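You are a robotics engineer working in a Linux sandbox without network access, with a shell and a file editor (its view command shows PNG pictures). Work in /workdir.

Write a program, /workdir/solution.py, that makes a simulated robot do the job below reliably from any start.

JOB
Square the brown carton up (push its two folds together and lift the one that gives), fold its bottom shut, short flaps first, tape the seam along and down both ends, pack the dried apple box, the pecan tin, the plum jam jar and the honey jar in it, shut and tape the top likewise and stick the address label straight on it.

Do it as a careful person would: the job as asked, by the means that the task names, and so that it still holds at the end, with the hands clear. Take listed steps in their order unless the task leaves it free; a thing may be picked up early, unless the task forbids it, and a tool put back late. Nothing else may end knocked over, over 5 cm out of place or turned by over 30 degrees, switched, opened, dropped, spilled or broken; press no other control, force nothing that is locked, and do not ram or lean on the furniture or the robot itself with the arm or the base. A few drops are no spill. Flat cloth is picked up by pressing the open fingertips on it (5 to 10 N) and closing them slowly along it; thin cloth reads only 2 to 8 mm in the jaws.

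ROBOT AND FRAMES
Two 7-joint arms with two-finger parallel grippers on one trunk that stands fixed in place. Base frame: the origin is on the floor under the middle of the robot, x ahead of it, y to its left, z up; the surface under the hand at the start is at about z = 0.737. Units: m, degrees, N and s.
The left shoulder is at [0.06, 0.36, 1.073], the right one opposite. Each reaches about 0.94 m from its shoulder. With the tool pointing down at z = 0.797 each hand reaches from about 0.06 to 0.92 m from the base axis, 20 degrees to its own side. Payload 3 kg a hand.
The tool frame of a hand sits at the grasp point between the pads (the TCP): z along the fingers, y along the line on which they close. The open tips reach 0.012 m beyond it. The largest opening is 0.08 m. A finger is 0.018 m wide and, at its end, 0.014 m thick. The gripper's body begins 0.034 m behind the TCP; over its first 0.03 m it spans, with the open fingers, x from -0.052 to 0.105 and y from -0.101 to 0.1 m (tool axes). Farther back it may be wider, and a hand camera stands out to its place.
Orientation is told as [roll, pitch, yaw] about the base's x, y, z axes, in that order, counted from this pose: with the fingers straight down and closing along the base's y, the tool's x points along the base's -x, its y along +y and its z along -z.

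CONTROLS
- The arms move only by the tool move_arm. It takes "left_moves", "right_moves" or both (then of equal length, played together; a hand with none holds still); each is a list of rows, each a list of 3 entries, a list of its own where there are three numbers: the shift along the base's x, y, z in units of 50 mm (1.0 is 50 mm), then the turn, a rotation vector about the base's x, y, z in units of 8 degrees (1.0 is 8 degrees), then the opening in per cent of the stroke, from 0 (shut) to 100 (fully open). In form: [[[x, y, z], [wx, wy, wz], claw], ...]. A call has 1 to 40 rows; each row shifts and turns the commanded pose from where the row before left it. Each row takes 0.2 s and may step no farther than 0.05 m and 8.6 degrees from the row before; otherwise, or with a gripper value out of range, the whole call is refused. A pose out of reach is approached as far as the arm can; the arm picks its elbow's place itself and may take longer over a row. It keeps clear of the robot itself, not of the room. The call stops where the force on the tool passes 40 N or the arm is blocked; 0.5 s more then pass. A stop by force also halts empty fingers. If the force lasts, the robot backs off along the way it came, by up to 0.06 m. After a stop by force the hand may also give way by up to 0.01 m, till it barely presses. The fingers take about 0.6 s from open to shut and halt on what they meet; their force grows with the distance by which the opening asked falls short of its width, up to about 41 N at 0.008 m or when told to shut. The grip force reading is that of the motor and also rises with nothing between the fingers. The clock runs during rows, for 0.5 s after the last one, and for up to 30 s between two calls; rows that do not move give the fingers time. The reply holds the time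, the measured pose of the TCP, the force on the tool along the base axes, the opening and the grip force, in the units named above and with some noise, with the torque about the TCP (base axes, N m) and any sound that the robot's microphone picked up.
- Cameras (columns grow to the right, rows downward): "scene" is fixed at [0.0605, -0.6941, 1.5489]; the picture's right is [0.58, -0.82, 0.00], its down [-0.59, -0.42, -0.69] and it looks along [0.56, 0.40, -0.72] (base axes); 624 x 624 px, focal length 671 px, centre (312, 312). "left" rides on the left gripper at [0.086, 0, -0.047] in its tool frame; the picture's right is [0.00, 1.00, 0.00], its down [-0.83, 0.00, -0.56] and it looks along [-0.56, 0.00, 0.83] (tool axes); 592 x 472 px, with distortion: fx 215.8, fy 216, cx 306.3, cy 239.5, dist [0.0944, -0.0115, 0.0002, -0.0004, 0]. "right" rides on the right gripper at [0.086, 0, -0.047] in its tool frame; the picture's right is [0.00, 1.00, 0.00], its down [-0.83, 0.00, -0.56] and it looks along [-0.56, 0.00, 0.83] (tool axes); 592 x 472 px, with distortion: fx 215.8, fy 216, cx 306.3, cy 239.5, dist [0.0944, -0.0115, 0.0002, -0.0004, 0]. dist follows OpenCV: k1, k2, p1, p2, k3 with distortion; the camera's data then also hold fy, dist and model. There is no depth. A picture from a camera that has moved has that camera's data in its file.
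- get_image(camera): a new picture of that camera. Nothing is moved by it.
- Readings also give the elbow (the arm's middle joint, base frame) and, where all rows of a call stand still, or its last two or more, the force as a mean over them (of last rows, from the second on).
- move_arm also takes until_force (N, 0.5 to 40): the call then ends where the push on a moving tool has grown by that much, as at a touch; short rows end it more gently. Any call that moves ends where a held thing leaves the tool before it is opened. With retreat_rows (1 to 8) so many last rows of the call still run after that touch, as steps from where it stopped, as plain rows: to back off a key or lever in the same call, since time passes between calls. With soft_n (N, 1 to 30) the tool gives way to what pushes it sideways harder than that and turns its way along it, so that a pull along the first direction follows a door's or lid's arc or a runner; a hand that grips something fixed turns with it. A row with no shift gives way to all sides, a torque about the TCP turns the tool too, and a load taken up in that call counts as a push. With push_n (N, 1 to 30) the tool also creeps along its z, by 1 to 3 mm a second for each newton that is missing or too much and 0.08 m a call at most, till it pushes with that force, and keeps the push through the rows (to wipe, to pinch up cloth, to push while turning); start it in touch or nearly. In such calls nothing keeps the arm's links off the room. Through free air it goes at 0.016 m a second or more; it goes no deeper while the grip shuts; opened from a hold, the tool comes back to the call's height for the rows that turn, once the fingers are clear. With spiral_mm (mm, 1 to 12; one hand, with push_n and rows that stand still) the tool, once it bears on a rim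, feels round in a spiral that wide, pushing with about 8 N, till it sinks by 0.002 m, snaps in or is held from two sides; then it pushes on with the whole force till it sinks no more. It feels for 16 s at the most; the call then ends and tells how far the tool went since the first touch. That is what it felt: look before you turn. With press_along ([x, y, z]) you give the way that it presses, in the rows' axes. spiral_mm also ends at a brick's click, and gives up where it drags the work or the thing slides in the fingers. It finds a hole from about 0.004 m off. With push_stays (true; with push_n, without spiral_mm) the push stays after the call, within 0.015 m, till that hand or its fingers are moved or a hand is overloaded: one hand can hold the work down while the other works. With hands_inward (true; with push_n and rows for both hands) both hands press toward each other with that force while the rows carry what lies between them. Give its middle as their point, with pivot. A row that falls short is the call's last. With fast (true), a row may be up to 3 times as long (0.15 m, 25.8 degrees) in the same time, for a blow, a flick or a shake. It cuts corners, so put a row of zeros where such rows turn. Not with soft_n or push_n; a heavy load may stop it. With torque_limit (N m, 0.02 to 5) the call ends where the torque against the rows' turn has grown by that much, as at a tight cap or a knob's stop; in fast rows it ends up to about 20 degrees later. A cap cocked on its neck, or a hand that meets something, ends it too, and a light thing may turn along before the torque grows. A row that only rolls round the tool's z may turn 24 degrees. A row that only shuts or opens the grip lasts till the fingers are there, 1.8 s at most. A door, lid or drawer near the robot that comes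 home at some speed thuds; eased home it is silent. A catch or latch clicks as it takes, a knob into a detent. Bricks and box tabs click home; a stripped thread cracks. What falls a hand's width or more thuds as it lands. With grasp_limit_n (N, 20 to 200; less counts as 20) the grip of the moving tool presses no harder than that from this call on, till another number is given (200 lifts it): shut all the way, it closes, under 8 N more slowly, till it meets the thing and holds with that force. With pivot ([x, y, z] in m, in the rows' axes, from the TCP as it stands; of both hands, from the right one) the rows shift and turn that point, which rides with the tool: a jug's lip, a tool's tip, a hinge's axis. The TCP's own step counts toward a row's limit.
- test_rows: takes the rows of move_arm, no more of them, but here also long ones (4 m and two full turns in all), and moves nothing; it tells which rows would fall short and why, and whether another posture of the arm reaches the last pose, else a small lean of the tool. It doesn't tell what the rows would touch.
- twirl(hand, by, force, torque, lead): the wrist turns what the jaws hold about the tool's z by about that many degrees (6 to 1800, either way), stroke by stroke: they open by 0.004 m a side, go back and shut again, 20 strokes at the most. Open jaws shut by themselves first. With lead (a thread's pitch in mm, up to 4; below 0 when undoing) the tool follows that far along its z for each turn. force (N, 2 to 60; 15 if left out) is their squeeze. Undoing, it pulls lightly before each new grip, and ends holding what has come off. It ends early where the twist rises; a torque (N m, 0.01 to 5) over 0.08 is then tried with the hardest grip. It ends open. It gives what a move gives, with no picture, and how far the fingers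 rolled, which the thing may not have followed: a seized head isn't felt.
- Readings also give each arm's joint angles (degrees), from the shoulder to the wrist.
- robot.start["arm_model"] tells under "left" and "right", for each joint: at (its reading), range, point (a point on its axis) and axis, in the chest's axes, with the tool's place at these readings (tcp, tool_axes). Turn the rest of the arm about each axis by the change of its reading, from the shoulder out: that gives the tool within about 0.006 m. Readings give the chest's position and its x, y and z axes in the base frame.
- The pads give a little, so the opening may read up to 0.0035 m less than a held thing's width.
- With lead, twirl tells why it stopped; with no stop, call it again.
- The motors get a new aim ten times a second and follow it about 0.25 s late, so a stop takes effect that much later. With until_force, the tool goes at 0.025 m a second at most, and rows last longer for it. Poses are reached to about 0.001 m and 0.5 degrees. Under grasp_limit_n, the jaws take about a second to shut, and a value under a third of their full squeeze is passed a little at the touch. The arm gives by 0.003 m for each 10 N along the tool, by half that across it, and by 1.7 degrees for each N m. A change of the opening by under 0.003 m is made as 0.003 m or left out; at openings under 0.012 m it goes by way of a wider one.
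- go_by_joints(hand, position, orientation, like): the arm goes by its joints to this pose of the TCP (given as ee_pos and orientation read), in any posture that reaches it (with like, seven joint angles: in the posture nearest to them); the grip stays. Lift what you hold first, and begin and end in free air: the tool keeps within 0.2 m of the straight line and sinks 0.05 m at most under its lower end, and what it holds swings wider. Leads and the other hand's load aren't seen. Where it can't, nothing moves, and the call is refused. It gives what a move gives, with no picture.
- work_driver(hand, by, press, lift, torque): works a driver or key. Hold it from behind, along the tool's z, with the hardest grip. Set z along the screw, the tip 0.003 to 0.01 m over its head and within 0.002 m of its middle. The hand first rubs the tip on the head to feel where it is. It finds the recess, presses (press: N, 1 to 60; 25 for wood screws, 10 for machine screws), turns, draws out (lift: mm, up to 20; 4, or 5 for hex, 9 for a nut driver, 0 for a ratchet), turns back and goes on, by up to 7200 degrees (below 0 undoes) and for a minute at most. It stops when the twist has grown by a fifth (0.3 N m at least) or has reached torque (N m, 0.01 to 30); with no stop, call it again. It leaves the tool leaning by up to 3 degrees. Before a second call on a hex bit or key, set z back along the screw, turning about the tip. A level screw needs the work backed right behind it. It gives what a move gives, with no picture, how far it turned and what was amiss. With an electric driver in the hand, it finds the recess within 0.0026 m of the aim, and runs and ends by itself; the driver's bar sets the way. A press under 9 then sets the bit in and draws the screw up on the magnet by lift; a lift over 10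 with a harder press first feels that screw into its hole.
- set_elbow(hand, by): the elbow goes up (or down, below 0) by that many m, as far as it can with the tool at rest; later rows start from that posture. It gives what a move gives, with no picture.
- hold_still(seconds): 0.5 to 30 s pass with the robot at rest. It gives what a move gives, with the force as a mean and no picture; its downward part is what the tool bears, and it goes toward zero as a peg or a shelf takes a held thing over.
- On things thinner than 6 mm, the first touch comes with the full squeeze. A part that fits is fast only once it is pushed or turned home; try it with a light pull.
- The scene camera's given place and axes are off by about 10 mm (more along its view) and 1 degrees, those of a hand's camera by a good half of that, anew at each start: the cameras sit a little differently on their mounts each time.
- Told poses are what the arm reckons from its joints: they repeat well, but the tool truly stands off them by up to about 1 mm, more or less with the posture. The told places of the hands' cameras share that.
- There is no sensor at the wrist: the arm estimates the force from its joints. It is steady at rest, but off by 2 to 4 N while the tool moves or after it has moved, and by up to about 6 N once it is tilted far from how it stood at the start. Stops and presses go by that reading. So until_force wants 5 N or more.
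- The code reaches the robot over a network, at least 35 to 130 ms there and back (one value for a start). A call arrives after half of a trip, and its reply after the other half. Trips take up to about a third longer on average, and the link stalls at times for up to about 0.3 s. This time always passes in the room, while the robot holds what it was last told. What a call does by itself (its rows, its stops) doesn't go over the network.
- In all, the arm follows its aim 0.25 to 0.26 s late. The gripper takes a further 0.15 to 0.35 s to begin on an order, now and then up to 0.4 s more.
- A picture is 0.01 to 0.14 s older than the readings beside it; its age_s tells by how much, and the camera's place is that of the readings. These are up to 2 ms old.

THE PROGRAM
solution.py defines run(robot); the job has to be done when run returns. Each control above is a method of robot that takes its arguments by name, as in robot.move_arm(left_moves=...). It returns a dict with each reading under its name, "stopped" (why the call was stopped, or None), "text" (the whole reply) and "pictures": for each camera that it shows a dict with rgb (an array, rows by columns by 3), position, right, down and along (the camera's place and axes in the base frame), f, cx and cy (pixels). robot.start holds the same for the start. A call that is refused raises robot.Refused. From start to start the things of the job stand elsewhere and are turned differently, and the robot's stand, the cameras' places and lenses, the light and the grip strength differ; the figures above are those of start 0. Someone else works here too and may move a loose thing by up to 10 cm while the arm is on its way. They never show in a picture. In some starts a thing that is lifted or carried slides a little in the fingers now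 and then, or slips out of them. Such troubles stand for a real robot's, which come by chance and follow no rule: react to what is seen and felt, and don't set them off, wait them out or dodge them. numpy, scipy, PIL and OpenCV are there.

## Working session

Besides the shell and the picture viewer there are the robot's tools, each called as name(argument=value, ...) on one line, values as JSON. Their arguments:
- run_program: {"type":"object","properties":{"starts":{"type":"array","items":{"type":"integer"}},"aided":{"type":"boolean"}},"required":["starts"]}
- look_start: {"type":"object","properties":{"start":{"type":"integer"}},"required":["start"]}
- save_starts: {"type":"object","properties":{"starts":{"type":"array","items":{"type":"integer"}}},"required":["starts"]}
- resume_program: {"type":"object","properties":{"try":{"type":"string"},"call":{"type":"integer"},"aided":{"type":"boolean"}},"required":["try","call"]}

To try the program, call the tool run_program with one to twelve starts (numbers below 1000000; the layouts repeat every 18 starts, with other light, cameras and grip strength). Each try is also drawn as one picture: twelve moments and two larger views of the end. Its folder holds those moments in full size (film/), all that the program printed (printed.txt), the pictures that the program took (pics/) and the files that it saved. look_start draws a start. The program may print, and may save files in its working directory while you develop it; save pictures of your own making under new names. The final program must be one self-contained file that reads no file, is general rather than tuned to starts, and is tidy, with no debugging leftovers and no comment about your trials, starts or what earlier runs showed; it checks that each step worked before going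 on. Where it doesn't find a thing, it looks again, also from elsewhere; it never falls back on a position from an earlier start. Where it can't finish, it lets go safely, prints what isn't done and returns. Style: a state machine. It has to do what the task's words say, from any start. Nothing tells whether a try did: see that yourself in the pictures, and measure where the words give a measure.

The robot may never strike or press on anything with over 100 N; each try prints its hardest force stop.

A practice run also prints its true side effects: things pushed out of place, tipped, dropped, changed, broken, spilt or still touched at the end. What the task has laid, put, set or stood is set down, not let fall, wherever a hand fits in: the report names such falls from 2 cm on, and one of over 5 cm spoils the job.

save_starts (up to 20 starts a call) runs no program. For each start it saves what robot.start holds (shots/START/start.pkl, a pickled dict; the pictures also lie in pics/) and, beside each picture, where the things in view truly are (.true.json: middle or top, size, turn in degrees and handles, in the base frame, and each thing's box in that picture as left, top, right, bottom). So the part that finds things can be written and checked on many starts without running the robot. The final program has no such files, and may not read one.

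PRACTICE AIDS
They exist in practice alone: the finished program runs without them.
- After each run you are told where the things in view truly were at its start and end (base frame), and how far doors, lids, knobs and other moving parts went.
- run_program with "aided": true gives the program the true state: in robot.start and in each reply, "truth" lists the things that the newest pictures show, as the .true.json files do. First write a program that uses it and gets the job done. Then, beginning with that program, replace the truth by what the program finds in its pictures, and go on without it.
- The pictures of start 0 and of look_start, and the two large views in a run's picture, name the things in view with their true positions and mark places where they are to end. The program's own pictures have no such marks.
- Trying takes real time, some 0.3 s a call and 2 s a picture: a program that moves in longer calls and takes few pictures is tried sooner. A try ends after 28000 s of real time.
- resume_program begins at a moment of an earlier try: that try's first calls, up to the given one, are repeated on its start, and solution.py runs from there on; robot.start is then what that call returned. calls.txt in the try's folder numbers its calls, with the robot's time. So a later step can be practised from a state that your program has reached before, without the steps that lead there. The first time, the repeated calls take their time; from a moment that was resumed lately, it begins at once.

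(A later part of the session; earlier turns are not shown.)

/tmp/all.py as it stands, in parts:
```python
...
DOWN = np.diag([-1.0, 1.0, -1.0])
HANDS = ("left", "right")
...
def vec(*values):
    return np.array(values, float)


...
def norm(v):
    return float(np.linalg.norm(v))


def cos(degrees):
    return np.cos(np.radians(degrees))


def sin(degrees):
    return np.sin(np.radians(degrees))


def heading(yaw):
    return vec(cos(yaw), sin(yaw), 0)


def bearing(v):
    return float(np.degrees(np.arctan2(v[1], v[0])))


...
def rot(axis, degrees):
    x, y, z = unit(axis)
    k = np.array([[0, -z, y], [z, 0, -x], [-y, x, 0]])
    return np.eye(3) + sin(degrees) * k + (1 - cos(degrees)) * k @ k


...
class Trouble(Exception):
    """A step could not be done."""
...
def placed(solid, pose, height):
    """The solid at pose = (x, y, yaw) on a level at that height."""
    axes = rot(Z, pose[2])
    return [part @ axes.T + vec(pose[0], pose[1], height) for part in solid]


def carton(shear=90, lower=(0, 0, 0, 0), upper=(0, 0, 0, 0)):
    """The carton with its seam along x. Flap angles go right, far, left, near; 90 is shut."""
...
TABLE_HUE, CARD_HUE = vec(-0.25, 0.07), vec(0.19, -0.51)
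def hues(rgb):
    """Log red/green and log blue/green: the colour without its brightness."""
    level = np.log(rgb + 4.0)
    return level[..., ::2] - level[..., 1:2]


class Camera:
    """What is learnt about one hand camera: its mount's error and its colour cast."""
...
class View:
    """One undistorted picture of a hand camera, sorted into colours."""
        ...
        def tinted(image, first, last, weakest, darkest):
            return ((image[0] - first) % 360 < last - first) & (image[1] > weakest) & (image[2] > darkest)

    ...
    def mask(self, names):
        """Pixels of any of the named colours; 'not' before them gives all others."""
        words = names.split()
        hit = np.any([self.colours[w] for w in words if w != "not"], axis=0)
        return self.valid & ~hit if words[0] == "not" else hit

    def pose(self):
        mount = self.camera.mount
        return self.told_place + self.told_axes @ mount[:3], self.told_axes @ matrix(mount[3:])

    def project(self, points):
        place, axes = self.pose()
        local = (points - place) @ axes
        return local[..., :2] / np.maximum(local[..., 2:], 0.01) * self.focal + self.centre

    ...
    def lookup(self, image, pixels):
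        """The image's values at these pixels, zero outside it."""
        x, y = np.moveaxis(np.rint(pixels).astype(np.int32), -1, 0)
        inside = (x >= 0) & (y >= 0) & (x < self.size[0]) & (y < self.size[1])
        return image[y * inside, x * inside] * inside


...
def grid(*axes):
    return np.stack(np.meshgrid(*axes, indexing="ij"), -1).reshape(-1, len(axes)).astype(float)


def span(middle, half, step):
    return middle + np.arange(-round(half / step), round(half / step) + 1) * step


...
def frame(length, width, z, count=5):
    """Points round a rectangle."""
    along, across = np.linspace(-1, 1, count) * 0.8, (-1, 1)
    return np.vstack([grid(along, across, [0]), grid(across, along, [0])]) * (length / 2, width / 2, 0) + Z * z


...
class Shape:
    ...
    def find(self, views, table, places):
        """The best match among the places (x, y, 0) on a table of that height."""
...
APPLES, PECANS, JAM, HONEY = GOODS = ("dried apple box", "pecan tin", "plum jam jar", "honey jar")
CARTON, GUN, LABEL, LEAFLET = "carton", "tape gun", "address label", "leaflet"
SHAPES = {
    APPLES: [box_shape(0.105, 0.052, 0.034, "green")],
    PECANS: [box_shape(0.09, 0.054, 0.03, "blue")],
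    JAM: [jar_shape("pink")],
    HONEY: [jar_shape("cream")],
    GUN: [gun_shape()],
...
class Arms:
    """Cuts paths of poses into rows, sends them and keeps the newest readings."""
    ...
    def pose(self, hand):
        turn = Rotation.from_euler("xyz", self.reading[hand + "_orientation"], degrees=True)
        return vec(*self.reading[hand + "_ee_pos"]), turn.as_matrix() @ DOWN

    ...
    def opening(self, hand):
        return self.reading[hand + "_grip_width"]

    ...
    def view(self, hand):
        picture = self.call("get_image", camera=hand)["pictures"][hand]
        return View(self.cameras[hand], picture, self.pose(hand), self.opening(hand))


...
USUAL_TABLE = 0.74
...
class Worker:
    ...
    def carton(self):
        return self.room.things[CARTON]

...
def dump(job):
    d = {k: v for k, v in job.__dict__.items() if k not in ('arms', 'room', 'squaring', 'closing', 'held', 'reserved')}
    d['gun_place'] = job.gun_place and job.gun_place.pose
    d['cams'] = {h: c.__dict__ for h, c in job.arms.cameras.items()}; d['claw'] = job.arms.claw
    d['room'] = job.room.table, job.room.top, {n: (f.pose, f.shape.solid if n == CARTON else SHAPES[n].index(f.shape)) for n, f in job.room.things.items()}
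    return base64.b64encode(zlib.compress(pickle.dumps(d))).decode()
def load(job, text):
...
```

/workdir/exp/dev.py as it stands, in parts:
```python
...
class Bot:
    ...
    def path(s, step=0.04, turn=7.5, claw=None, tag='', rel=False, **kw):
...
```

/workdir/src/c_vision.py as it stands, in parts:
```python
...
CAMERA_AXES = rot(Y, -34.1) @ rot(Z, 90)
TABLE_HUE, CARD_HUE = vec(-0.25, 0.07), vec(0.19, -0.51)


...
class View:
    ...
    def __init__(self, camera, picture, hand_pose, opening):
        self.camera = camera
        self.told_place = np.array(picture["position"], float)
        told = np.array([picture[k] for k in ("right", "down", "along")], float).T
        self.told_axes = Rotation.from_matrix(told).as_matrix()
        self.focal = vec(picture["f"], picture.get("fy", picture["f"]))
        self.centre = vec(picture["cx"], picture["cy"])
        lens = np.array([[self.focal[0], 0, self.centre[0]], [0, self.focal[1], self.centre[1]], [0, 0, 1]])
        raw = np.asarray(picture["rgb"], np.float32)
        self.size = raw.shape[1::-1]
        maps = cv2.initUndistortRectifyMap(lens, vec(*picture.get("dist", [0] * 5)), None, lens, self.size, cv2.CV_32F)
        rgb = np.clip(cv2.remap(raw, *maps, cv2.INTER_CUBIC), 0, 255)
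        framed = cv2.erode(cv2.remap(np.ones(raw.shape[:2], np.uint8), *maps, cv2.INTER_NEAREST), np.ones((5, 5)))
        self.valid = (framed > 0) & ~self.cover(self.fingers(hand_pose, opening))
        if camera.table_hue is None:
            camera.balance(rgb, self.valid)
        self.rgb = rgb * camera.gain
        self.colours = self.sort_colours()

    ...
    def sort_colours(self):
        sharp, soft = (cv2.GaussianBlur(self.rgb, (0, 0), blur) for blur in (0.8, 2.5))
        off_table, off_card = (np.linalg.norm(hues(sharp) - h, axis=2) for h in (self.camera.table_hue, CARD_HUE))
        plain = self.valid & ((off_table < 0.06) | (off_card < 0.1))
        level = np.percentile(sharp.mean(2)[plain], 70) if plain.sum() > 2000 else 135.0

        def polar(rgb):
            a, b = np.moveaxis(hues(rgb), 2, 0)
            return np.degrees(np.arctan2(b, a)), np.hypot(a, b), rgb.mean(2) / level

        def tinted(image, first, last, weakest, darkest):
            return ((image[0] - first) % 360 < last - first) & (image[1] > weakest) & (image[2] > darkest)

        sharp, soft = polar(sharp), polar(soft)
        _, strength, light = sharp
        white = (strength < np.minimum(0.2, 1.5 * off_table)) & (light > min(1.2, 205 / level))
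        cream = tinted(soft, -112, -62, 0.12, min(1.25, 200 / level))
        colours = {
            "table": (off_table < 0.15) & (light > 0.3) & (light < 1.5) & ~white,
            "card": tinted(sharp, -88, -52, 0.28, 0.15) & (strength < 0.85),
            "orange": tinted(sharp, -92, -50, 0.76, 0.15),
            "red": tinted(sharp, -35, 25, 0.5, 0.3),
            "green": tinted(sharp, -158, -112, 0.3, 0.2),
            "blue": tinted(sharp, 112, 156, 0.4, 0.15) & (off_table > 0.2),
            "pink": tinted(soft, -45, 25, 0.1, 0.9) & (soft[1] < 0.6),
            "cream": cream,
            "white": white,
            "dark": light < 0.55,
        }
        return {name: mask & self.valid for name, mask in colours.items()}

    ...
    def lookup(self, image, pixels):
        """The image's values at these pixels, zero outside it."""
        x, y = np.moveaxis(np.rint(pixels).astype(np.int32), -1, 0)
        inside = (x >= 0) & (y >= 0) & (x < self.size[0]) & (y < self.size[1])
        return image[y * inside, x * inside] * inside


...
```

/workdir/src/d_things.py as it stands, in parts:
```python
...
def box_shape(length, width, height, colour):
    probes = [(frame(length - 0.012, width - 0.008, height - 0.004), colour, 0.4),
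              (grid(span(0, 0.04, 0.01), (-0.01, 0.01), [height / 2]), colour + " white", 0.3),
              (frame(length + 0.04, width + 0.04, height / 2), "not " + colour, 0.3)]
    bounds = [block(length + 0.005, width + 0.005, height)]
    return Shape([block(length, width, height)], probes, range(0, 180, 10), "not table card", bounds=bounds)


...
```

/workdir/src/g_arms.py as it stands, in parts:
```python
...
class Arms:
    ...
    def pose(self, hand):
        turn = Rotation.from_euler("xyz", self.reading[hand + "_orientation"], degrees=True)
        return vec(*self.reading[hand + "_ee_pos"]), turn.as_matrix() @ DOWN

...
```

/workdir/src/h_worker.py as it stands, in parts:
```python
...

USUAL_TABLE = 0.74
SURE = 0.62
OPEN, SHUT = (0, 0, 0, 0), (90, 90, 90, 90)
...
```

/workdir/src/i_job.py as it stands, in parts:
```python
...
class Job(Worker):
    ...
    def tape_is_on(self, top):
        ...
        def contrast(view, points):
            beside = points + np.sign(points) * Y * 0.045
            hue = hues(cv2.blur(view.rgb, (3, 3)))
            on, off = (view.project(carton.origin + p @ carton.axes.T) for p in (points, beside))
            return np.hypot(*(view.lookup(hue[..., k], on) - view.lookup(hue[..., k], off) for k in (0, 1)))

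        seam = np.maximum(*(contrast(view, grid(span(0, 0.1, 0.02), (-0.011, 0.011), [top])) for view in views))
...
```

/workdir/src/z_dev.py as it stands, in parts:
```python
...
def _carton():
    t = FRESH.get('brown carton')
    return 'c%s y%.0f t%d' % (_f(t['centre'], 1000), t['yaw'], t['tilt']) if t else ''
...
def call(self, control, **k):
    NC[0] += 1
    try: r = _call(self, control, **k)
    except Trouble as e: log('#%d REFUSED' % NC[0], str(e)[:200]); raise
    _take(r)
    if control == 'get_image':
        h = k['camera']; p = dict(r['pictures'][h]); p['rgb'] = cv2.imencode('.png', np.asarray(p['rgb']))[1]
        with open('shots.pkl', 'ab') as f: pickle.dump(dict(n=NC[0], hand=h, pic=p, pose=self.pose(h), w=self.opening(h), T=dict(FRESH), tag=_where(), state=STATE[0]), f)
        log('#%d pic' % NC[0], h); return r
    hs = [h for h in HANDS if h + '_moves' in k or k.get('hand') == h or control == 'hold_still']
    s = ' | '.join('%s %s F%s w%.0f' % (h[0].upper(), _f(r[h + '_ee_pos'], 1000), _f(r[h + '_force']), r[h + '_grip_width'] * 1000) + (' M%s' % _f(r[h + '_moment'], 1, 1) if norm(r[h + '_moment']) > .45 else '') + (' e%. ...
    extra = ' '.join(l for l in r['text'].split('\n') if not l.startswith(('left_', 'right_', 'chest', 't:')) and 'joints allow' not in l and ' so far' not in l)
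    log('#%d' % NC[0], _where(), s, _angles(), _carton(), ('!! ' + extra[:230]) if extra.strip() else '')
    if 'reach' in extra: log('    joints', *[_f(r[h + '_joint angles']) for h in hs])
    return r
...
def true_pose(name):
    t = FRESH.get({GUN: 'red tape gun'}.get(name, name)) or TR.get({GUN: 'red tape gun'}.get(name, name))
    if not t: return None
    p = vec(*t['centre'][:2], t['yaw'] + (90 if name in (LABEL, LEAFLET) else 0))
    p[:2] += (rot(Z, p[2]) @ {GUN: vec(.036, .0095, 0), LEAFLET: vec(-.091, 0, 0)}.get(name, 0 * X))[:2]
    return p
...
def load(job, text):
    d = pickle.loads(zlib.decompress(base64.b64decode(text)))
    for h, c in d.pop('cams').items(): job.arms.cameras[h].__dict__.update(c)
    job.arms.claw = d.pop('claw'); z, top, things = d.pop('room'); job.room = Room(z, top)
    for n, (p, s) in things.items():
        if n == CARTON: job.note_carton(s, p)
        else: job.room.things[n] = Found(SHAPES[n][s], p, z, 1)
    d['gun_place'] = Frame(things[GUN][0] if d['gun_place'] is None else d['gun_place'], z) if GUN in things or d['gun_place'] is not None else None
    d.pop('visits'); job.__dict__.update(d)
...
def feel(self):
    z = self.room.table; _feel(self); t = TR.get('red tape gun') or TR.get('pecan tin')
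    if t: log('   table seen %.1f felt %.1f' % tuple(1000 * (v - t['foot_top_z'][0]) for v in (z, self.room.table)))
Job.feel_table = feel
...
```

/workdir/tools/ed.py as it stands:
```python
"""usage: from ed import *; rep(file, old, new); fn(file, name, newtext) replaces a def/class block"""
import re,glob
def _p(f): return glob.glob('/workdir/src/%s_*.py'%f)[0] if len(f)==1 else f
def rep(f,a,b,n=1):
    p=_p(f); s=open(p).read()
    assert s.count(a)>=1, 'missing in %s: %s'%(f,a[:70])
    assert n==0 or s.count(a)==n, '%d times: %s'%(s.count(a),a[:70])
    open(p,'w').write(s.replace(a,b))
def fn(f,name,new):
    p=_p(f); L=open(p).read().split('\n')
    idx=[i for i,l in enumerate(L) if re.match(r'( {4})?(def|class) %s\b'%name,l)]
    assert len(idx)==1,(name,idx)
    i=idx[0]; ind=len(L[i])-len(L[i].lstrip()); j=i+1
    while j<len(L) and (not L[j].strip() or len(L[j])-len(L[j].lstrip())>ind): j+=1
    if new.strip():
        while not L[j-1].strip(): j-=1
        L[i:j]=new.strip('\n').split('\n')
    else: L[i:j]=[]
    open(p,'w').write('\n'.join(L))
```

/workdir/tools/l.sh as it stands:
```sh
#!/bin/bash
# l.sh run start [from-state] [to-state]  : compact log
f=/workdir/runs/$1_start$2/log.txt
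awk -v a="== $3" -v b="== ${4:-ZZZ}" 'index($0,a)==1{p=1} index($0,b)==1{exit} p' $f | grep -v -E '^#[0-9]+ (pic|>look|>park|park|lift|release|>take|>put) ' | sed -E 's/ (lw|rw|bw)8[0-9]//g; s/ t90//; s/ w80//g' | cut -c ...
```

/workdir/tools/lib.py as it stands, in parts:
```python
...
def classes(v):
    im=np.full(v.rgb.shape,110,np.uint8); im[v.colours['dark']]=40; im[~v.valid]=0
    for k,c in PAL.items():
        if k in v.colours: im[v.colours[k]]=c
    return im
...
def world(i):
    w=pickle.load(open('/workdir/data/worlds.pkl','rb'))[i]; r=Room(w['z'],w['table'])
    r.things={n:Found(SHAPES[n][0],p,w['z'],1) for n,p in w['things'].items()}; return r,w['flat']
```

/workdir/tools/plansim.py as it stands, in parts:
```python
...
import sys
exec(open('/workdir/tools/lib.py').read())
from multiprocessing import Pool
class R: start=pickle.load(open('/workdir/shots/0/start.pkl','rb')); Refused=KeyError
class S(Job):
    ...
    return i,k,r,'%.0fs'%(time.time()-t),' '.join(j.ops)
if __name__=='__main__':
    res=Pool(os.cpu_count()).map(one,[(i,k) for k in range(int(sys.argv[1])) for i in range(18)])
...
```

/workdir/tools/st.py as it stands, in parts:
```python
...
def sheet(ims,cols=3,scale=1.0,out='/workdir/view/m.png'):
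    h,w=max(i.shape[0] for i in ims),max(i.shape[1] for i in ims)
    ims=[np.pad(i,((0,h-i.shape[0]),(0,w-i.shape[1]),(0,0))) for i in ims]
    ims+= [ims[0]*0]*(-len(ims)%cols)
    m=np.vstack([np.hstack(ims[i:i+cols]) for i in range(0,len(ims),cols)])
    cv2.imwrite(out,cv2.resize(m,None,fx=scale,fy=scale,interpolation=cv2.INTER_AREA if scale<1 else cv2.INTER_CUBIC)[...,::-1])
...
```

save_starts(starts=[1060,1061,1062,1063,1064,1065,1066,1067,1068,1069,1070,1071,1072,1073,1074,1075,1076,1077,1078,1079])

```text
shots/1060: start.pkl, pics/000_scene.true.json, pics/000_right.true.json, pics/000_left.true.json
shots/1061: start.pkl, pics/000_scene.true.json, pics/000_right.true.json, pics/000_left.true.json
shots/1062: start.pkl, pics/000_scene.true.json, pics/000_right.true.json, pics/000_left.true.json
shots/1063: start.pkl, pics/000_scene.true.json, pics/000_right.true.json, pics/000_left.true.json
shots/1064: start.pkl, pics/000_scene.true.json, pics/000_right.true.json, pics/000_left.true.json
shots/1065: start.pkl, pics/000_scene.true.json, pics/000_right.true.json, pics/000_left.true.json
shots/1066: start.pkl, pics/000_scene.true.json, pics/000_right.true.json, pics/000_left.true.json
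shots/1067: start.pkl, pics/000_scene.true.json, pics/000_right.true.json, pics/000_left.true.json
shots/1068: start.pkl, pics/000_scene.true.json, pics/000_right.true.json, pics/000_left.true.json
shots/1069: start.pkl, pics/000_scene.true.json, pics/000_right.true.json, pics/000_left.true.json
shots/1070: start.pkl, pics/000_scene.true.json, pics/000_right.true.json, pics/000_left.true.json
shots/1071: start.pkl, pics/000_scene.true.json, pics/000_right.true.json, pics/000_left.true.json
shots/1072: start.pkl, pics/000_scene.true.json, pics/000_right.true.json, pics/000_left.true.json
shots/1073: start.pkl, pics/000_scene.true.json, pics/000_right.true.json, pics/000_left.true.json
shots/1074: start.pkl, pics/000_scene.true.json, pics/000_right.true.json, pics/000_left.true.json
shots/1075: start.pkl, pics/000_scene.true.json, pics/000_right.true.json, pics/000_left.true.json
shots/1076: start.pkl, pics/000_scene.true.json, pics/000_right.true.json, pics/000_left.true.json
shots/1077: start.pkl, pics/000_scene.true.json, pics/000_right.true.json, pics/000_left.true.json
shots/1078: start.pkl, pics/000_scene.true.json, pics/000_right.true.json, pics/000_left.true.json
shots/1079: start.pkl, pics/000_scene.true.json, pics/000_right.true.json, pics/000_left.true.json
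```

```bash
cd /workdir && cat > tools/hues.py <<'E'
"""colour statistics and detection over the saved start pictures"""
import json,sys
exec(open('/workdir/tools/lib.py').read())
from multiprocessing import Pool
def start_views(i):
    st=pickle.load(open(f'/workdir/shots/{i}/start.pkl','rb'))
    class R: start=st; Refused=KeyError
    a=Arms(R()); T={}
    for c in ('scene','left','right'): T.update({t['name']:t for t in json.load(open(f'/workdir/shots/{i}/pics/000_{c}.true.json'))['things']})
    V={}
    for h in HANDS:
        try: V[h]=View(a.cameras[h],st['pictures'][h],a.pose(h),a.opening(h))
        except Trouble: pass
    return V,T
def tp(T,name):
    t=T.get({GUN:'red tape gun'}.get(name,name))
    if not t: return None
    p=vec(*t['centre'][:2],t['yaw']+(90 if name in (LABEL,LEAFLET) else 0))
    p[:2]+=(rot(Z,p[2])@{GUN:vec(.036,.0095,0),LEAFLET:vec(-.091,0,0)}.get(name,0*X))[:2]
    return p
def one(i):
    V,T=start_views(i); z=T['brown carton']['foot_top_z'][0]; out=[]
    for h,v in V.items():
        sharp=cv2.GaussianBlur(v.rgb,(0,0),.8); soft=cv2.GaussianBlur(v.rgb,(0,0),2.5)
        lev=np.percentile(sharp.mean(2)[v.mask('table card')],70)
        for name,k,tag,im in ((GUN,0,'hub',sharp),(GUN,1,'roll',sharp),(GUN,2,'handle',sharp),(APPLES,0,'green',sharp),(PECANS,0,'blue',sharp),(JAM,0,'pink',soft),(HONEY,0,'cream',soft),(LABEL,0,'white',sharp)):
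            p=tp(T,name)
            if p is None: continue
            pts,names,_=SHAPES[name][0].probes[k]
            px=v.project(placed([pts],p,z)[0])
            if v.lookup(v.valid,px).mean()<.99: continue
            c=np.stack([v.lookup(im[...,q],px) for q in range(3)],1); a,b=np.median(hues(c),0)
            places=grid(span(p[0],.1,.01),span(p[1],.1,.01),[0])+(.004,.003,0)
            f=SHAPES[name][0].find([v],z,places) if k==0 else None
            out.append((tag,i,h,np.degrees(np.arctan2(b,a)),np.hypot(a,b),np.median(c.mean(1))/lev,v.lookup(v.mask(names),px).mean(),f.trust if f else np.nan,norm((f.pose-p)[:2]) if f else np.nan))
        out.append(('table',i,h,*v.camera.table_hue*100,lev,0,0,0))
    return out
if __name__=='__main__':
    ids=sorted(int(d) for d in os.listdir('/workdir/shots'))
    R=sum(Pool(os.cpu_count()).map(one,ids),[])
    pickle.dump(R,open('/tmp/hues.pkl','wb'))
    for tag in 'table hub roll handle green blue pink cream white'.split():
        A=np.array([r[3:] for r in R if r[0]==tag]); print(tag,len(A))
        for k,n in enumerate('angle strength light hit trust'.split()):
            if np.isfinite(A[:,k]).any() and A[:,k].any(): print('   ',n,np.percentile(A[:,k],(0,3,20,50,80,97,100)))
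        print('    low:',[(r[1],r[2][0],round(r[7],2)) for r in R if r[0]==tag and 0<r[7]<.62][:14])
E
time python3 tools/hues.py | sed 's/np.float64//g'
```

```text
table 196
    angle [-32.35 -30.49 -26.89 -23.93 -21.06 -15.53  -9.45]
    strength [-13.58  -6.05  -0.11   4.52   9.37  14.45  18.14]
    light [ 96.3  114.14 129.21 143.41 158.63 173.95 187.36]
    low: []
hub 6
    angle [-50.67 -49.25 -41.21 -24.51 -15.04 -14.99 -14.98]
    strength [1.16 1.2  1.44 1.49 1.57 2.03 2.11]
    light [0.49 0.5  0.57 0.6  0.61 0.62 0.62]
    hit [0. 0. 0. 1. 1. 1. 1.]
    trust [0.48 0.49 0.57 0.77 0.83 0.85 0.85]
    low: [(1040, 'r', (0.48)), (1060, 'r', (0.57))]
roll 6
    angle [-75.5  -75.36 -74.56 -72.26 -69.07 -67.13 -66.79]
    strength [0.91 0.96 1.22 1.29 1.49 1.6  1.62]
    light [0.66 0.67 0.75 0.77 0.85 0.86 0.86]
    hit [0.6  0.61 0.7  0.7  1.   1.   1.  ]
    low: []
handle 6
    angle [-30.36 -27.93 -14.15 -11.39 -10.29  -3.37  -2.15]
    strength [0.63 0.67 0.92 1.19 1.26 1.37 1.39]
    light [0.49 0.5  0.55 0.65 0.7  0.78 0.79]
    hit [0.73 0.77 1.   1.   1.   1.   1.  ]
    low: []
green 83
    angle [-177.15 -169.76 -142.47 -132.01 -126.18 -120.2  -115.93]
    strength [0.23 0.26 0.48 0.83 0.96 1.13 1.2 ]
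    light [0.43 0.46 0.56 0.68 0.78 0.93 1.  ]
    hit [0.1  0.3  0.6  0.8  0.85 1.   1.  ]
    trust [0.57 0.68 0.82 0.91 0.96 1.   1.  ]
    low: [(9, 'l', (0.57))]
blue 121
    angle [121.95 128.27 136.24 141.04 146.99 162.7  176.34]
    strength [0.17 0.24 0.4  0.58 0.8  0.98 1.1 ]
    light [0.33 0.45 0.57 0.65 0.76 0.88 1.09]
    hit [0.05 0.23 0.45 0.7  0.8  0.97 1.  ]
    trust [0.52 0.66 0.77 0.84 0.89 0.98 1.  ]
    low: [(8, 'l', (0.52))]
pink 134
    angle [-45.83 -38.58 -28.02 -19.   -11.01  -0.27   4.77]
    strength [0.08 0.15 0.24 0.28 0.34 0.44 0.5 ]
    light [0.82 0.96 1.11 1.23 1.31 1.45 1.59]
    hit [0.   0.45 0.83 0.95 1.   1.   1.  ]
    trust [0.35 0.72 0.82 0.9  0.96 0.99 1.  ]
    low: [(1013, 'r', (0.35))]
cream 104
    angle [-107.9  -100.12  -89.17  -84.17  -77.67  -69.65   14.53]
    strength [0.04 0.23 0.31 0.36 0.43 0.5  0.56]
    light [1.16 1.19 1.28 1.4  1.48 1.64 1.76]
    hit [0.   0.31 0.75 0.85 1.   1.   1.  ]
    trust [0.44 0.65 0.81 0.9  1.   1.   1.  ]
    low: [(1, 'l', (0.53)), (1013, 'r', (0.44))]
white 83
    angle [-176.47 -157.12 -124.45  -82.27  -15.92  163.72  178.54]
    strength [0.01 0.01 0.05 0.08 0.13 0.19 0.2 ]
    light [0.73 0.91 1.3  1.5  1.61 1.82 1.93]
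    hit [0.05 0.27 0.5  0.75 1.   1.   1.  ]
    trust [0.41 0.69 0.89 0.95 0.98 0.99 1.  ]
    low: [(1013, 'r', (0.41)), (1072, 'l', (0.49))]
real	0m16.516s
user	0m29.519s
sys	0m1.072s
```

```bash
cd /workdir && cat > /tmp/e.py <<'E'
import sys; sys.path.insert(0,'/workdir/tools')
from ed import *
rep('c','''            "orange": tinted(sharp, -92, -50, 0.76, 0.15),
            "red": tinted(sharp, -35, 25, 0.5, 0.3),
            "green": tinted(sharp, -158, -112, 0.3, 0.2),
            "blue": tinted(sharp, 112, 156, 0.4, 0.15) & (off_table > 0.2),
            "pink": tinted(soft, -45, 25, 0.1, 0.9) & (soft[1] < 0.6),''','''            "orange": tinted(sharp, -95, -42, 0.76, 0.15),
            "red": tinted(sharp, -45, 40, 0.5, 0.25) | tinted(sharp, -58, -45, 0.9, 0.25),
            "green": tinted(sharp, -172, -108, 0.3, 0.2) & (off_table > 0.2),
            "blue": tinted(sharp, 100, 165, 0.36, 0.15) & (off_table > 0.2),
            "pink": tinted(soft, -52, 30, 0.1, 0.85) & (soft[1] < 0.6),''')
E
python3 /tmp/e.py; python3 tools/hues.py | sed 's/np.float64//g' | grep -v -E 'angle|strength|light'; cat > /tmp/t.py <<'E'
__name__='x'
exec(open('/workdir/tools/hues.py').read())
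PAL.update(pink=(255,120,200),cream=(255,255,120)); 
A=[];B=[]
for i,h in ((1013,'right'),(1072,'left'),(1,'left'),(8,'left')):
    V,T=start_views(i); A.append(np.clip(V[h].rgb,0,255).astype(np.uint8)); B.append(classes(V[h]))
sheet(A+B,4,.6)
E
python3 /tmp/t.py
```

```text
table 196
    low: []
hub 6
    hit [0.8  0.83 1.   1.   1.   1.   1.  ]
    trust [0.78 0.78 0.8  0.84 0.86 0.88 0.88]
    low: []
roll 6
    hit [0.6  0.61 0.7  0.7  1.   1.   1.  ]
    low: []
handle 6
    hit [0.73 0.77 1.   1.   1.   1.   1.  ]
    low: []
green 83
    hit [0.1  0.32 0.6  0.8  0.9  1.   1.  ]
    trust [0.65 0.7  0.82 0.91 0.97 1.   1.  ]
    low: []
blue 121
    hit [0.05 0.23 0.5  0.7  0.8  0.97 1.  ]
    trust [0.58 0.65 0.78 0.84 0.9  0.99 1.  ]
    low: [(8, 'l', (0.59)), (1063, 'r', (0.58)), (1070, 'r', (0.59))]
pink 134
    hit [0.   0.5  0.85 1.   1.   1.   1.  ]
    trust [0.37 0.73 0.82 0.9  0.96 0.99 1.  ]
    low: [(1013, 'r', (0.37))]
cream 104
    hit [0.   0.31 0.75 0.85 1.   1.   1.  ]
    trust [0.44 0.65 0.81 0.9  1.   1.   1.  ]
    low: [(1, 'l', (0.53)), (1013, 'r', (0.44))]
white 83
    hit [0.05 0.27 0.5  0.75 1.   1.   1.  ]
    trust [0.41 0.69 0.89 0.95 0.98 0.99 1.  ]
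    low: [(1013, 'r', (0.41)), (1072, 'l', (0.49))]
```

View /workdir/view/m.png

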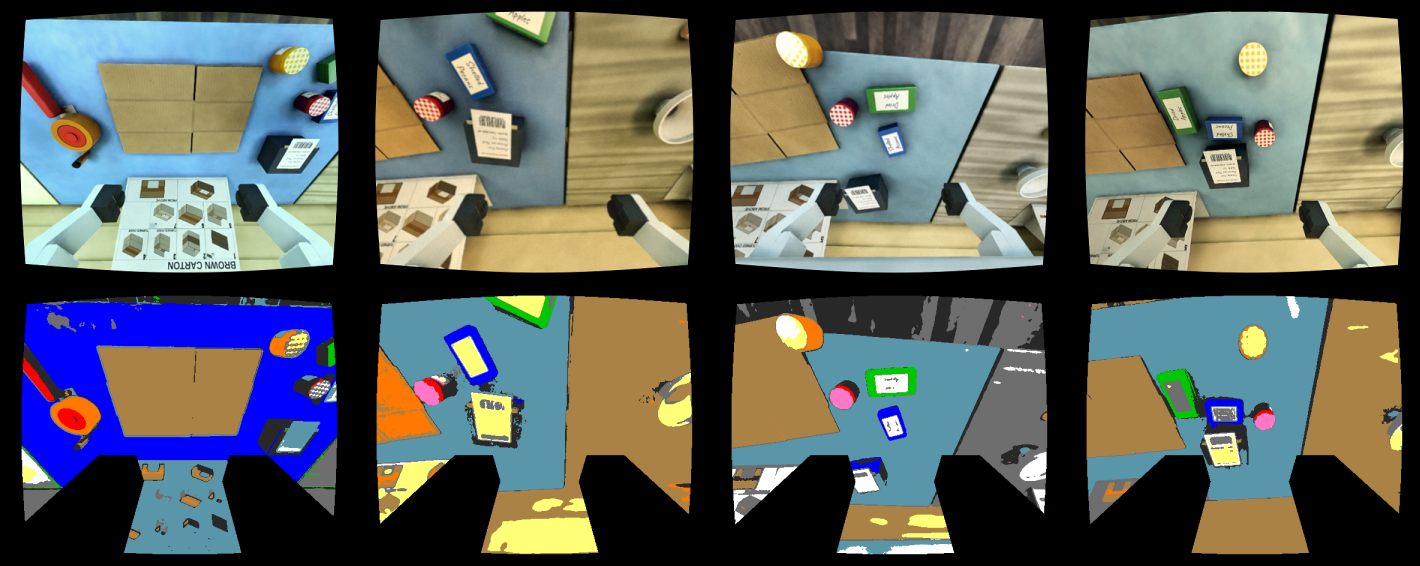

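```bash
cd /workdir && cat > /tmp/t.py <<'E'
__name__='x'
exec(open('/workdir/tools/hues.py').read())
def bal(self,rgb,valid): self.table_hue=TABLE_HUE
Camera.balance=bal
rows=[];ids=[]
for i in sorted(int(d) for d in os.listdir('/workdir/shots')):
    V,T=start_views(i); z=T['brown carton']['foot_top_z'][0]
    room,flat=world(i%18)
    c=T['brown carton']; flat=vec(*c['centre'][:2],c['yaw'])+heading(c['yaw'])*.085
    st=pickle.load(open(f'/workdir/shots/{i}/start.pkl','rb'))
    for h,v in V.items():
        im=cv2.blur(v.rgb,(3,3))
        def at(pts,top=None):
            px=v.project(pts); ok=v.lookup(v.valid,px)>0
            if ok.sum()<8: return [np.nan]*3
            c=np.stack([v.lookup(im[...,q],px) for q in range(3)],1)[ok]
            if top: c=c[c.mean(1)>=np.percentile(c.mean(1),top)]
            return [*np.median(hues(c),0),np.median(c.mean(1))]
        card=at(placed([grid(span(0,.18,.02),span(0,.11,.02),[.01])],flat,z)[0])
        table=at(placed([frame(.47,.33,0,15)],flat,z)[0])
        up=vec(sin(28),0,cos(28)); p=tp(T,LEAFLET)
        leaf=at(placed([np.vstack([grid([0],span(0,.2,.01),[0])+up*r for r in (.012,.025,.04,.06)])],p,z)[0],50) if p is not None else [np.nan]*3
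        p=tp(T,LABEL); lab=at(placed([frame(.104,.068,.075)],p,z)[0],40) if p is not None else [np.nan]*3
        m=(~v.valid)&(im.min(2)>0); m[:330]=0; m[440:]=0
        place=vec(*st[h+'_ee_pos']); axes=Rotation.from_euler('xyz',st[h+'_orientation'],degrees=True).as_matrix()@DOWN
        pts=grid([.009],(-.05,.05),(-.012,-.016,-.02))@axes.T+place
        px=v.project(pts); f=np.stack([v.lookup(im[...,q],px) for q in range(3)],1)
        rows.append([card,table,leaf,lab,[*np.median(hues(f),0),np.median(f.mean(1))]]); ids.append((i,h))
A=np.array(rows); pickle.dump((A,ids),open('/tmp/wb.pkl','wb')); print(px)
N='card table leaf label finger'.split()
for k,n in enumerate(N): print(n,np.isfinite(A[:,k,0]).sum(),'mean',np.nanmean(A[:,k],0),'sd',np.nanstd(A[:,k],0),'min',np.nanmin(A[:,k],0),'max',np.nanmax(A[:,k],0))
for ref in (2,3):
  for k,n in enumerate(N):
    d=A[:,k,:2]-A[:,ref,:2]; r=A[:,k,2]/A[:,ref,2]
    if k!=ref: print(n,'-',N[ref],np.nanmedian(d,0),np.nanstd(d,0),np.nanpercentile(d,(1,99),axis=0).T.ravel(),'ratio',np.nanpercentile(r,(1,10,50,90,99)))
d=A[:,1,:2]-A[:,0,:2]; print('table-card',np.nanmedian(d,0),np.nanstd(d,0),np.nanmin(d,0),np.nanmax(d,0))
for w in ((.5,.5,0),(1,0,0),(.7,.3,0),(0,0,1),(.4,0,.6),(.3,.1,.6)):
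    d=np.tensordot(A[:,[0,1,4],:2],w,(1,0))-A[:,2,:2]; print(w,np.nanmedian(d,0),np.nanstd(d,0)*100)
E
python3 /tmp/t.py
```

```text
[[153.3  371.5 ]
 [145.93 384.95]
 [137.81 399.77]
 [453.34 371.16]
 [460.45 384.58]
 [468.27 399.35]]
card 196 mean [  0.19  -0.48 132.95] sd [ 0.06  0.08 14.08] min [ 0.06 -0.71 93.19] max [  0.34  -0.29 168.73]
table 196 mean [ -0.25   0.08 130.84] sd [ 0.09  0.08 17.52] min [-0.47 -0.12 78.97] max [ -0.04   0.27 182.41]
leaf 6 mean [ -0.05  -0.02 200.44] sd [0.02 0.03 7.67] min [ -0.07  -0.08 186.12] max [ -0.02   0.01 208.87]
label 166 mean [ -0.01  -0.02 223.08] sd [ 0.05  0.04 27.45] min [-0.33 -0.13 44.11] max [  0.09   0.07 254.86]
finger 196 mean [ -0.09  -0.02 180.14] sd [ 0.06  0.05 27.49] min [-0.23 -0.21 36.26] max [  0.05   0.09 241.65]
card - leaf [ 0.19 -0.47] [0.02 0.04] [ 0.16  0.23 -0.5  -0.41] ratio [0.6  0.62 0.68 0.69 0.69]
table - leaf [-0.26  0.04] [0.07 0.04] [-0.37 -0.17  0.03  0.13] ratio [0.55 0.55 0.63 0.68 0.69]
label - leaf [0.02 0.01] [0.01 0.01] [0.01 0.03 0.01 0.03] ratio [1.07 1.08 1.13 1.16 1.16]
finger - leaf [-0.07  0.05] [0.03 0.03] [-0.12 -0.04 -0.    0.07] ratio [0.74 0.78 0.89 1.05 1.05]
card - label [ 0.2  -0.46] [0.05 0.07] [ 0.11  0.3  -0.61 -0.32] ratio [0.48 0.52 0.59 0.67 1.  ]
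table - label [-0.24  0.1 ] [0.08 0.07] [-0.41 -0.04 -0.06  0.25] ratio [0.46 0.5  0.58 0.67 1.01]
leaf - label [-0.02 -0.01] [0.01 0.01] [-0.03 -0.01 -0.03 -0.01] ratio [0.86 0.87 0.89 0.92 0.93]
finger - label [-0.08 -0.  ] [0.04 0.04] [-0.16  0.02 -0.12  0.07] ratio [0.43 0.71 0.81 0.95 1.22]
table-card [-0.44  0.55] [0.06 0.09] [-0.6   0.34] [-0.12  0.79]
(0.5, 0.5, 0) [-0.03 -0.2 ] [4.59 2.66]
(1, 0, 0) [ 0.19 -0.47] [2.35 3.58]
(0.7, 0.3, 0) [ 0.06 -0.3 ] [3.63 2.75]
(0, 0, 1) [-0.07  0.05] [2.7  2.69]
(0.4, 0, 0.6) [ 0.03 -0.16] [1.46 1.65]
(0.3, 0.1, 0.6) [-0.02 -0.11] [1.92 1.74]
```

```bash
cd /workdir && cat > /tmp/t.py <<'E'
import pickle,numpy as np
np.set_printoptions(precision=3,suppress=True)
A,ids=pickle.load(open('/tmp/wb.pkl','rb'))
ok=np.isfinite(A[:,3,0])&(A[:,3,2]>170)&(A[:,3,2]<240); B=A[ok]; print(ok.sum(),B[:,3,:2].std(0),B[:,3,:2].mean(0))
for cols in ([0,1],[4],[0,1,4]):
    X=np.c_[B[:,cols,:2].reshape(len(B),-1),np.ones(len(B))]; w=np.linalg.lstsq(X,B[:,3,:2],rcond=None)[0]; print(cols,(X@w-B[:,3,:2]).std(0),w.T)
L,R=A[0::2],A[1::2]
for k in (0,1): print('L-R',(L[:,k,:2]-R[:,k,:2]).std(0),'corr',[np.corrcoef(L[:,k,q],R[:,k,q])[0,1] for q in (0,1)])
for k in (0,1):
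    print(np.percentile(np.degrees(np.arctan2(A[:,k,1],A[:,k,0]))%360,(0,2,50,98,100)),np.percentile(np.hypot(A[:,k,1],A[:,k,0]),(0,2,10,50,98,100)))
print('card/table light',np.percentile(A[:,0,2]/A[:,1,2],(0,2,50,98,100)))
print([ids[i] for i in np.argsort(np.hypot(A[:,1,0],A[:,1,1]))[:5]],[ids[i] for i in np.argsort(-np.hypot(A[:,1,0],A[:,1,1]))[:5]],[ids[i] for i in np.argsort(np.hypot(A[:,0,0],A[:,0,1]))[[0,1,2,-3,-2,-1]]])
E
python3 /tmp/t.py
```

```text
113 [0.044 0.04 ] [-0.009 -0.025]
[0, 1] [0.024 0.03 ] [[ 0.571 -0.007  0.032 -0.001 -0.113]
 [ 0.02   0.207 -0.029  0.177  0.053]]
[4] [0.022 0.026] [[ 0.675  0.065  0.056]
 [-0.05   0.53  -0.017]]
[0, 1, 4] [0.02  0.025] [[ 0.239 -0.045  0.009 -0.02   0.452  0.09  -0.028]
 [-0.04   0.104 -0.006  0.057 -0.012  0.412  0.036]]
L-R [0.071 0.094] corr [np.float64(0.2908880032507728), np.float64(0.3790146851731975)]
L-R [0.076 0.065] corr [np.float64(0.5994637617810815), np.float64(0.6461485872529146)]
[278.452 279.469 291.822 306.733 318.873] [0.331 0.364 0.431 0.509 0.698 0.732]
[112.982 122.553 163.339 197.129 241.544] [0.078 0.118 0.172 0.271 0.438 0.537]
card/table light [0.753 0.81  1.018 1.246 1.304]
[(1046, 'left'), (17, 'left'), (1007, 'left'), (1027, 'left'), (1058, 'left')] [(1013, 'right'), (10, 'right'), (1010, 'right'), (1003, 'right'), (1044, 'left')] [(1063, 'right'), (1064, 'left'), (1022, 'left'), (1054, 'left'), (1040, 'right'), (1014, 'right')]
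```

```bash
cd /workdir && cat > /tmp/e.py <<'E'
import sys; sys.path.insert(0,'/workdir/tools')
from ed import *
rep('c','TABLE_HUE, CARD_HUE = vec(-0.25, 0.07), vec(0.19, -0.51)\n','USUAL_TABLE = 0.74\n')
rep('h','USUAL_TABLE = 0.74\n','')
fn('c','Camera','''
def commonest(hue):
    if len(hue) < 100:
        raise Trouble("the table and the carton are not in view")
    close = np.linalg.norm(hue[::5, None] - hue, axis=2) < 0.06
    return np.median(hue[close[close.sum(1).argmax()]], 0)


class Camera:
    """What is learnt about one hand camera: its mount's error, its colour cast and how it shows table and card."""

    def __init__(self):
        self.mount = np.zeros(6)
        self.gain = np.ones(3, np.float32)
        self.table_hue = self.card_hue = None

    def balance(self, samples):
        """Learn the colours from samples that are mostly table and card."""
        hue = hues(samples[samples.mean(1) > 55])
        warmth = hue @ vec(0.4, -0.92)
        card, table = commonest(hue[warmth > 0.26]), commonest(hue[warmth < 0.1])
        cast = vec(0.57 * card[0] - 0.115, 0.2 * (card[1] + table[1]) + 0.06)
        self.gain = np.exp(-np.float32([cast[0], 0, cast[1]]))
        self.table_hue, self.card_hue = table - cast, card - cast
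''')
rep('c','''            camera.balance(rgb, self.valid)
''','''            pixels = self.project(grid(span(0.6, 0.2, 0.01), span(-0.2, 0.45, 0.01), [USUAL_TABLE]))
            camera.balance(self.lookup(cv2.blur(rgb, (5, 5)), pixels)[self.lookup(self.valid, pixels)])
''')
rep('c','''        return image[y * inside, x * inside] * inside''','''        return (image[y * inside, x * inside].T * inside.T).T''')
rep('c','''        off_table, off_card = (np.linalg.norm(hues(sharp) - h, axis=2) for h in (self.camera.table_hue, CARD_HUE))
''','''        table, card = self.camera.table_hue, self.camera.card_hue
        off_table, off_card = (np.linalg.norm(hues(sharp) - hue, axis=2) for hue in (table, card))
''')
rep('c','''tinted(sharp, -88, -52, 0.28, 0.15) & (strength < 0.85),''','''tinted(sharp, bearing(card) - 18, bearing(card) + 18, 0.52 * norm(card), 0.15)
            & (strength < norm(card) + 0.31),''')
rep('c','tinted(sharp, -95, -42, 0.76, 0.15)','tinted(sharp, -95, -42, max(0.68, norm(card) + 0.22), 0.15)')
rep('i','''            on, off = (view.project(carton.origin + p @ carton.axes.T) for p in (points, beside))
            return np.hypot(*(view.lookup(hue[..., k], on) - view.lookup(hue[..., k], off) for k in (0, 1)))
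''','''            on, off = (view.lookup(hue, view.project(carton.origin + p @ carton.axes.T)) for p in (points, beside))
            return np.linalg.norm(on - off, axis=1)
''')
rep('z',"job.arms.cameras[h].__dict__.update(c)","job.arms.cameras[h].__dict__.update({'card_hue': vec(.19, -.51), **c})")
E
python3 /tmp/e.py; python3 tools/hues.py | sed 's/np.float64//g'
```

```text
table 196
    angle [-42.46 -38.88 -29.77 -24.59 -19.38 -14.86 -11.48]
    strength [-4.34 -0.19  4.71 10.16 15.3  20.3  24.74]
    light [100.89 112.75 130.08 145.67 159.45 178.55 192.7 ]
    low: []
hub 6
    angle [-51.15 -49.65 -41.13 -24.64 -16.65 -13.52 -12.96]
    strength [1.21 1.24 1.39 1.48 1.56 2.05 2.13]
    light [0.5  0.51 0.58 0.59 0.6  0.62 0.63]
    hit [0.8  0.83 1.   1.   1.   1.   1.  ]
    trust [0.76 0.77 0.8  0.82 0.86 0.88 0.88]
    low: []
roll 6
    angle [-75.94 -75.75 -74.68 -72.24 -69.98 -65.63 -64.86]
    strength [0.91 0.96 1.25 1.29 1.46 1.62 1.65]
    light [0.67 0.68 0.74 0.77 0.85 0.86 0.86]
    hit [0.6  0.61 0.7  0.7  1.   1.   1.  ]
    low: []
handle 6
    angle [-30.12 -27.91 -15.39 -12.83  -7.97  -3.92  -3.21]
    strength [0.63 0.69 0.97 1.19 1.26 1.31 1.32]
    light [0.48 0.49 0.54 0.66 0.71 0.79 0.8 ]
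    hit [0.73 0.77 1.   1.   1.   1.   1.  ]
    low: []
green 83
    angle [-175.88 -161.95 -145.26 -133.38 -128.46 -121.74  173.09]
    strength [0.19 0.2  0.48 0.81 0.93 1.08 1.13]
    light [0.41 0.47 0.58 0.67 0.76 0.93 1.  ]
    hit [0.1  0.3  0.55 0.8  0.85 1.   1.  ]
    trust [0.68 0.71 0.84 0.92 0.96 1.   1.  ]
    low: []
blue 121
    angle [118.46 124.93 130.57 137.41 143.11 151.42 159.16]
    strength [0.13 0.26 0.42 0.63 0.83 1.01 1.11]
    light [0.34 0.48 0.59 0.67 0.77 0.88 1.08]
    hit [0.05 0.2  0.5  0.75 0.8  0.97 1.  ]
    trust [0.58 0.69 0.79 0.85 0.92 0.99 1.  ]
    low: [(1063, 'r', (0.58)), (1070, 'r', (0.58))]
pink 134
    angle [-34.58 -25.24 -16.31  -9.36  -2.99   4.88  24.03]
    strength [0.11 0.17 0.24 0.27 0.31 0.36 0.37]
    light [0.82 0.96 1.11 1.22 1.31 1.46 1.52]
    hit [0.45 0.6  0.85 1.   1.   1.   1.  ]
    trust [0.74 0.77 0.83 0.91 0.97 1.   1.  ]
    low: []
cream 104
    angle [-132.05  -90.49  -85.83  -82.8   -78.97  -73.62   29.1 ]
    strength [0.04 0.18 0.27 0.32 0.36 0.43 0.48]
    light [1.09 1.19 1.28 1.39 1.49 1.68 1.79]
    hit [0.   0.25 0.75 0.85 1.   1.   1.  ]
    trust [0.53 0.67 0.82 0.91 1.   1.   1.  ]
    low: [(1, 'l', (0.53)), (1007, 'l', (0.59)), (1063, 'l', (0.59))]
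white 83
    angle [-175.61 -167.86 -118.46   11.26  120.56  171.49  179.25]
    strength [0.   0.01 0.02 0.03 0.05 0.08 0.13]
    light [0.73 0.86 1.28 1.53 1.65 1.83 1.9 ]
    hit [0.25 0.32 0.55 0.75 1.   1.   1.  ]
    trust [0.68 0.74 0.92 0.95 0.98 0.99 1.  ]
    low: []
```

```bash
cd /workdir
cat > /tmp/t.py <<'E'
__name__='x'
exec(open('/workdir/tools/hues.py').read())
PAL.update(pink=(255,120,200),cream=(255,255,120)); 
A=[];B=[]
for i,h,n in ((1,'left',HONEY),(1007,'left',HONEY),(1063,'left',HONEY),(1063,'right',PECANS),(1070,'right',PECANS)):
    V,T=start_views(i); v=V[h]; x,y=v.project(vec(*T[n]['centre'])).astype(int)
    cut=lambda im:np.pad(im,((60,60),(60,60),(0,0)))[y:y+120,x:x+120]
    A.append(cut(np.clip(v.rgb,0,255).astype(np.uint8))); B.append(cut(classes(v)))
    x,y=v.project(vec(*T[n]['centre'])+Z*.028).astype(int); c=v.rgb[y-5:y+6,x-5:x+6].mean((0,1)); print(c,hues(c))
sheet(A+B,5,2)
E
python3 /tmp/t.py
```

```text
[257.82 253.91 247.44] [ 0.02 -0.03]
[239.61 253.43 242.47] [-0.06 -0.04]
[255.09 251.31 206.79] [ 0.01 -0.19]
[249.67 246.92 238.95] [ 0.01 -0.03]
[173.36 181.59 165.16] [-0.05 -0.09]
```

View /workdir/view/m.png

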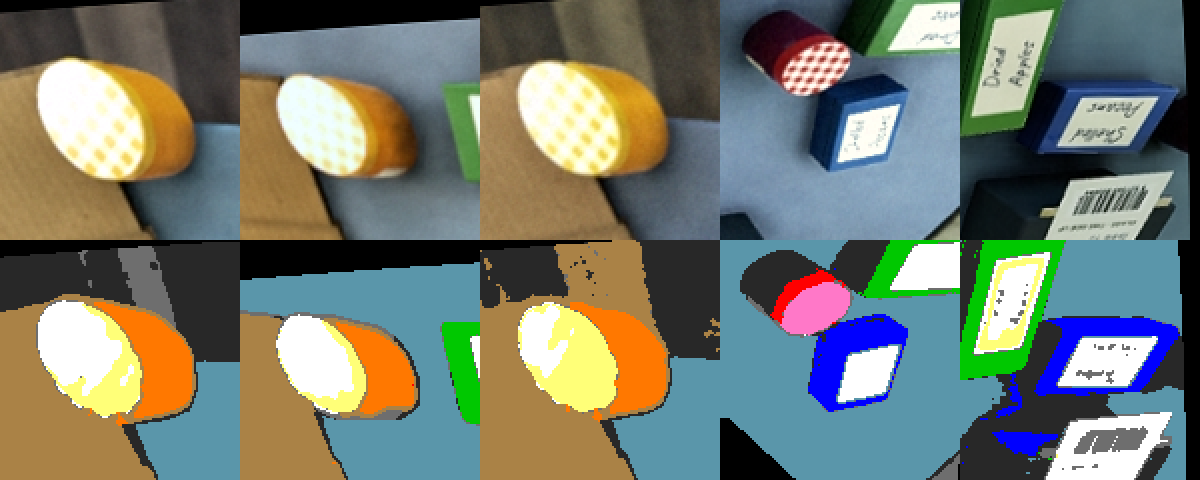

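```bash
cd /workdir && W=330 tools/l.sh 063 27 flip splay | grep -v 'see [dph]' | sed -E 's/approached as far as the arm can: //' | head -40
```

```text
== flip @279 t565 real633
   see carton 0.524,-0.301,5.031 [] trust 0.76 err -0,0 yaw 0.0 |
#299 >approach L 512,-164,906 F-2,1,0 w48 M-0.1,-0.1,0.7 | R 536,-438,906 F2,-1,2 w48 c529,-388,875 y5 
#300 turn_in_clamp L 513,-187,846 F-2,-0,2 w48 M0.1,-0.2,0.5 | R 534,-416,846 F1,0,-1 w48 c529,-388,875 y5 
#301 turn_in_clamp L 515,-198,847 F-1,1,-0 w48 | R 533,-403,846 F1,-0,-0 w48 c529,-388,875 y5 
#302 turn_in_clamp L 516,-200,846 F-3,11,1 w48 | R 533,-403,846 F3,-10,-0 w48 c529,-388,875 y5 
#303 turn_in_clamp L 514,-200,856 F-4,8,0 w48 e24 | R 534,-403,854 F3,-8,-0 w48 e22 c535,-387,821 y-176 t89 !! left hand out of reach, row 27 (row 27: joint 2 at its end (1 is at the shoulder); short by 0.002 m and 0.0 degrees)
    joints -16,99,70,109,-33,-11,110 8,45,-38,113,72,112,16
TROUBLE flip the left hand did not get where it was sent
#304 back_off L 513,-174,871 F-1,-1,-0 w48 e4 c532,-381,791 y-176 
#305 back_off R 535,-428,870 F0,-0,1 w48 c532,-381,791 y-176 
== flip @309 t633 real705
TROUBLE flip there is no room to move the pecan tin
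== flip @329 t669 real742
   see carton 0.523,-0.294,4.145 [] trust 0.72 err -1,0 yaw 0.1 | 
#347 >approach L 513,-156,907 F-1,0,0 w48 M-0.0,-0.2,0.4 | R 533,-431,907 F1,1,0 w48 c532,-381,791 y-176 
#348 turn_in_clamp L 515,-180,847 F-1,-0,1 w48 M0.1,-0.2,0.6 | R 531,-409,846 F2,-1,2 w48  c532,-381,791 y-176 
#349 turn_in_clamp L 516,-192,846 F-2,2,1 w48 M-0.2,-0.1,0.5 | R 531,-396,846 F2,2,1 w48  c533,-381,791 y-176 
#350 turn_in_clamp L 516,-193,846 F-5,11,3 w48 | R 530,-396,846 F4,-8,1 w48 btf2 ftf2 c532,-382,791 y-176 
#351 turn_in_clamp L 517,-192,830 F-3,9,0 w48 M-0.0,-0.3,0.4 | R 530,-396,832 F5,-11,2 w48  c525,-381,882 y4 t91 
#352 turn_in_clamp L 518,-193,826 F-2,9,3 w48 | R 530,-397,825 F4,-10,2 w48  c526,-382,875 y4 
#353 turn_in_clamp L 512,-177,824 F-1,-1,0 w48 M0.0,-0.3,0.4 e5 | R 532,-411,825 F2,-1,2 w48 e5  c526,-381,875 y4 
#354 turn_in_clamp L 512,-152,894 F-1,-0,-0 w48 | R 533,-436,894 F1,0,-0 w48 c526,-381,875 y4 
```

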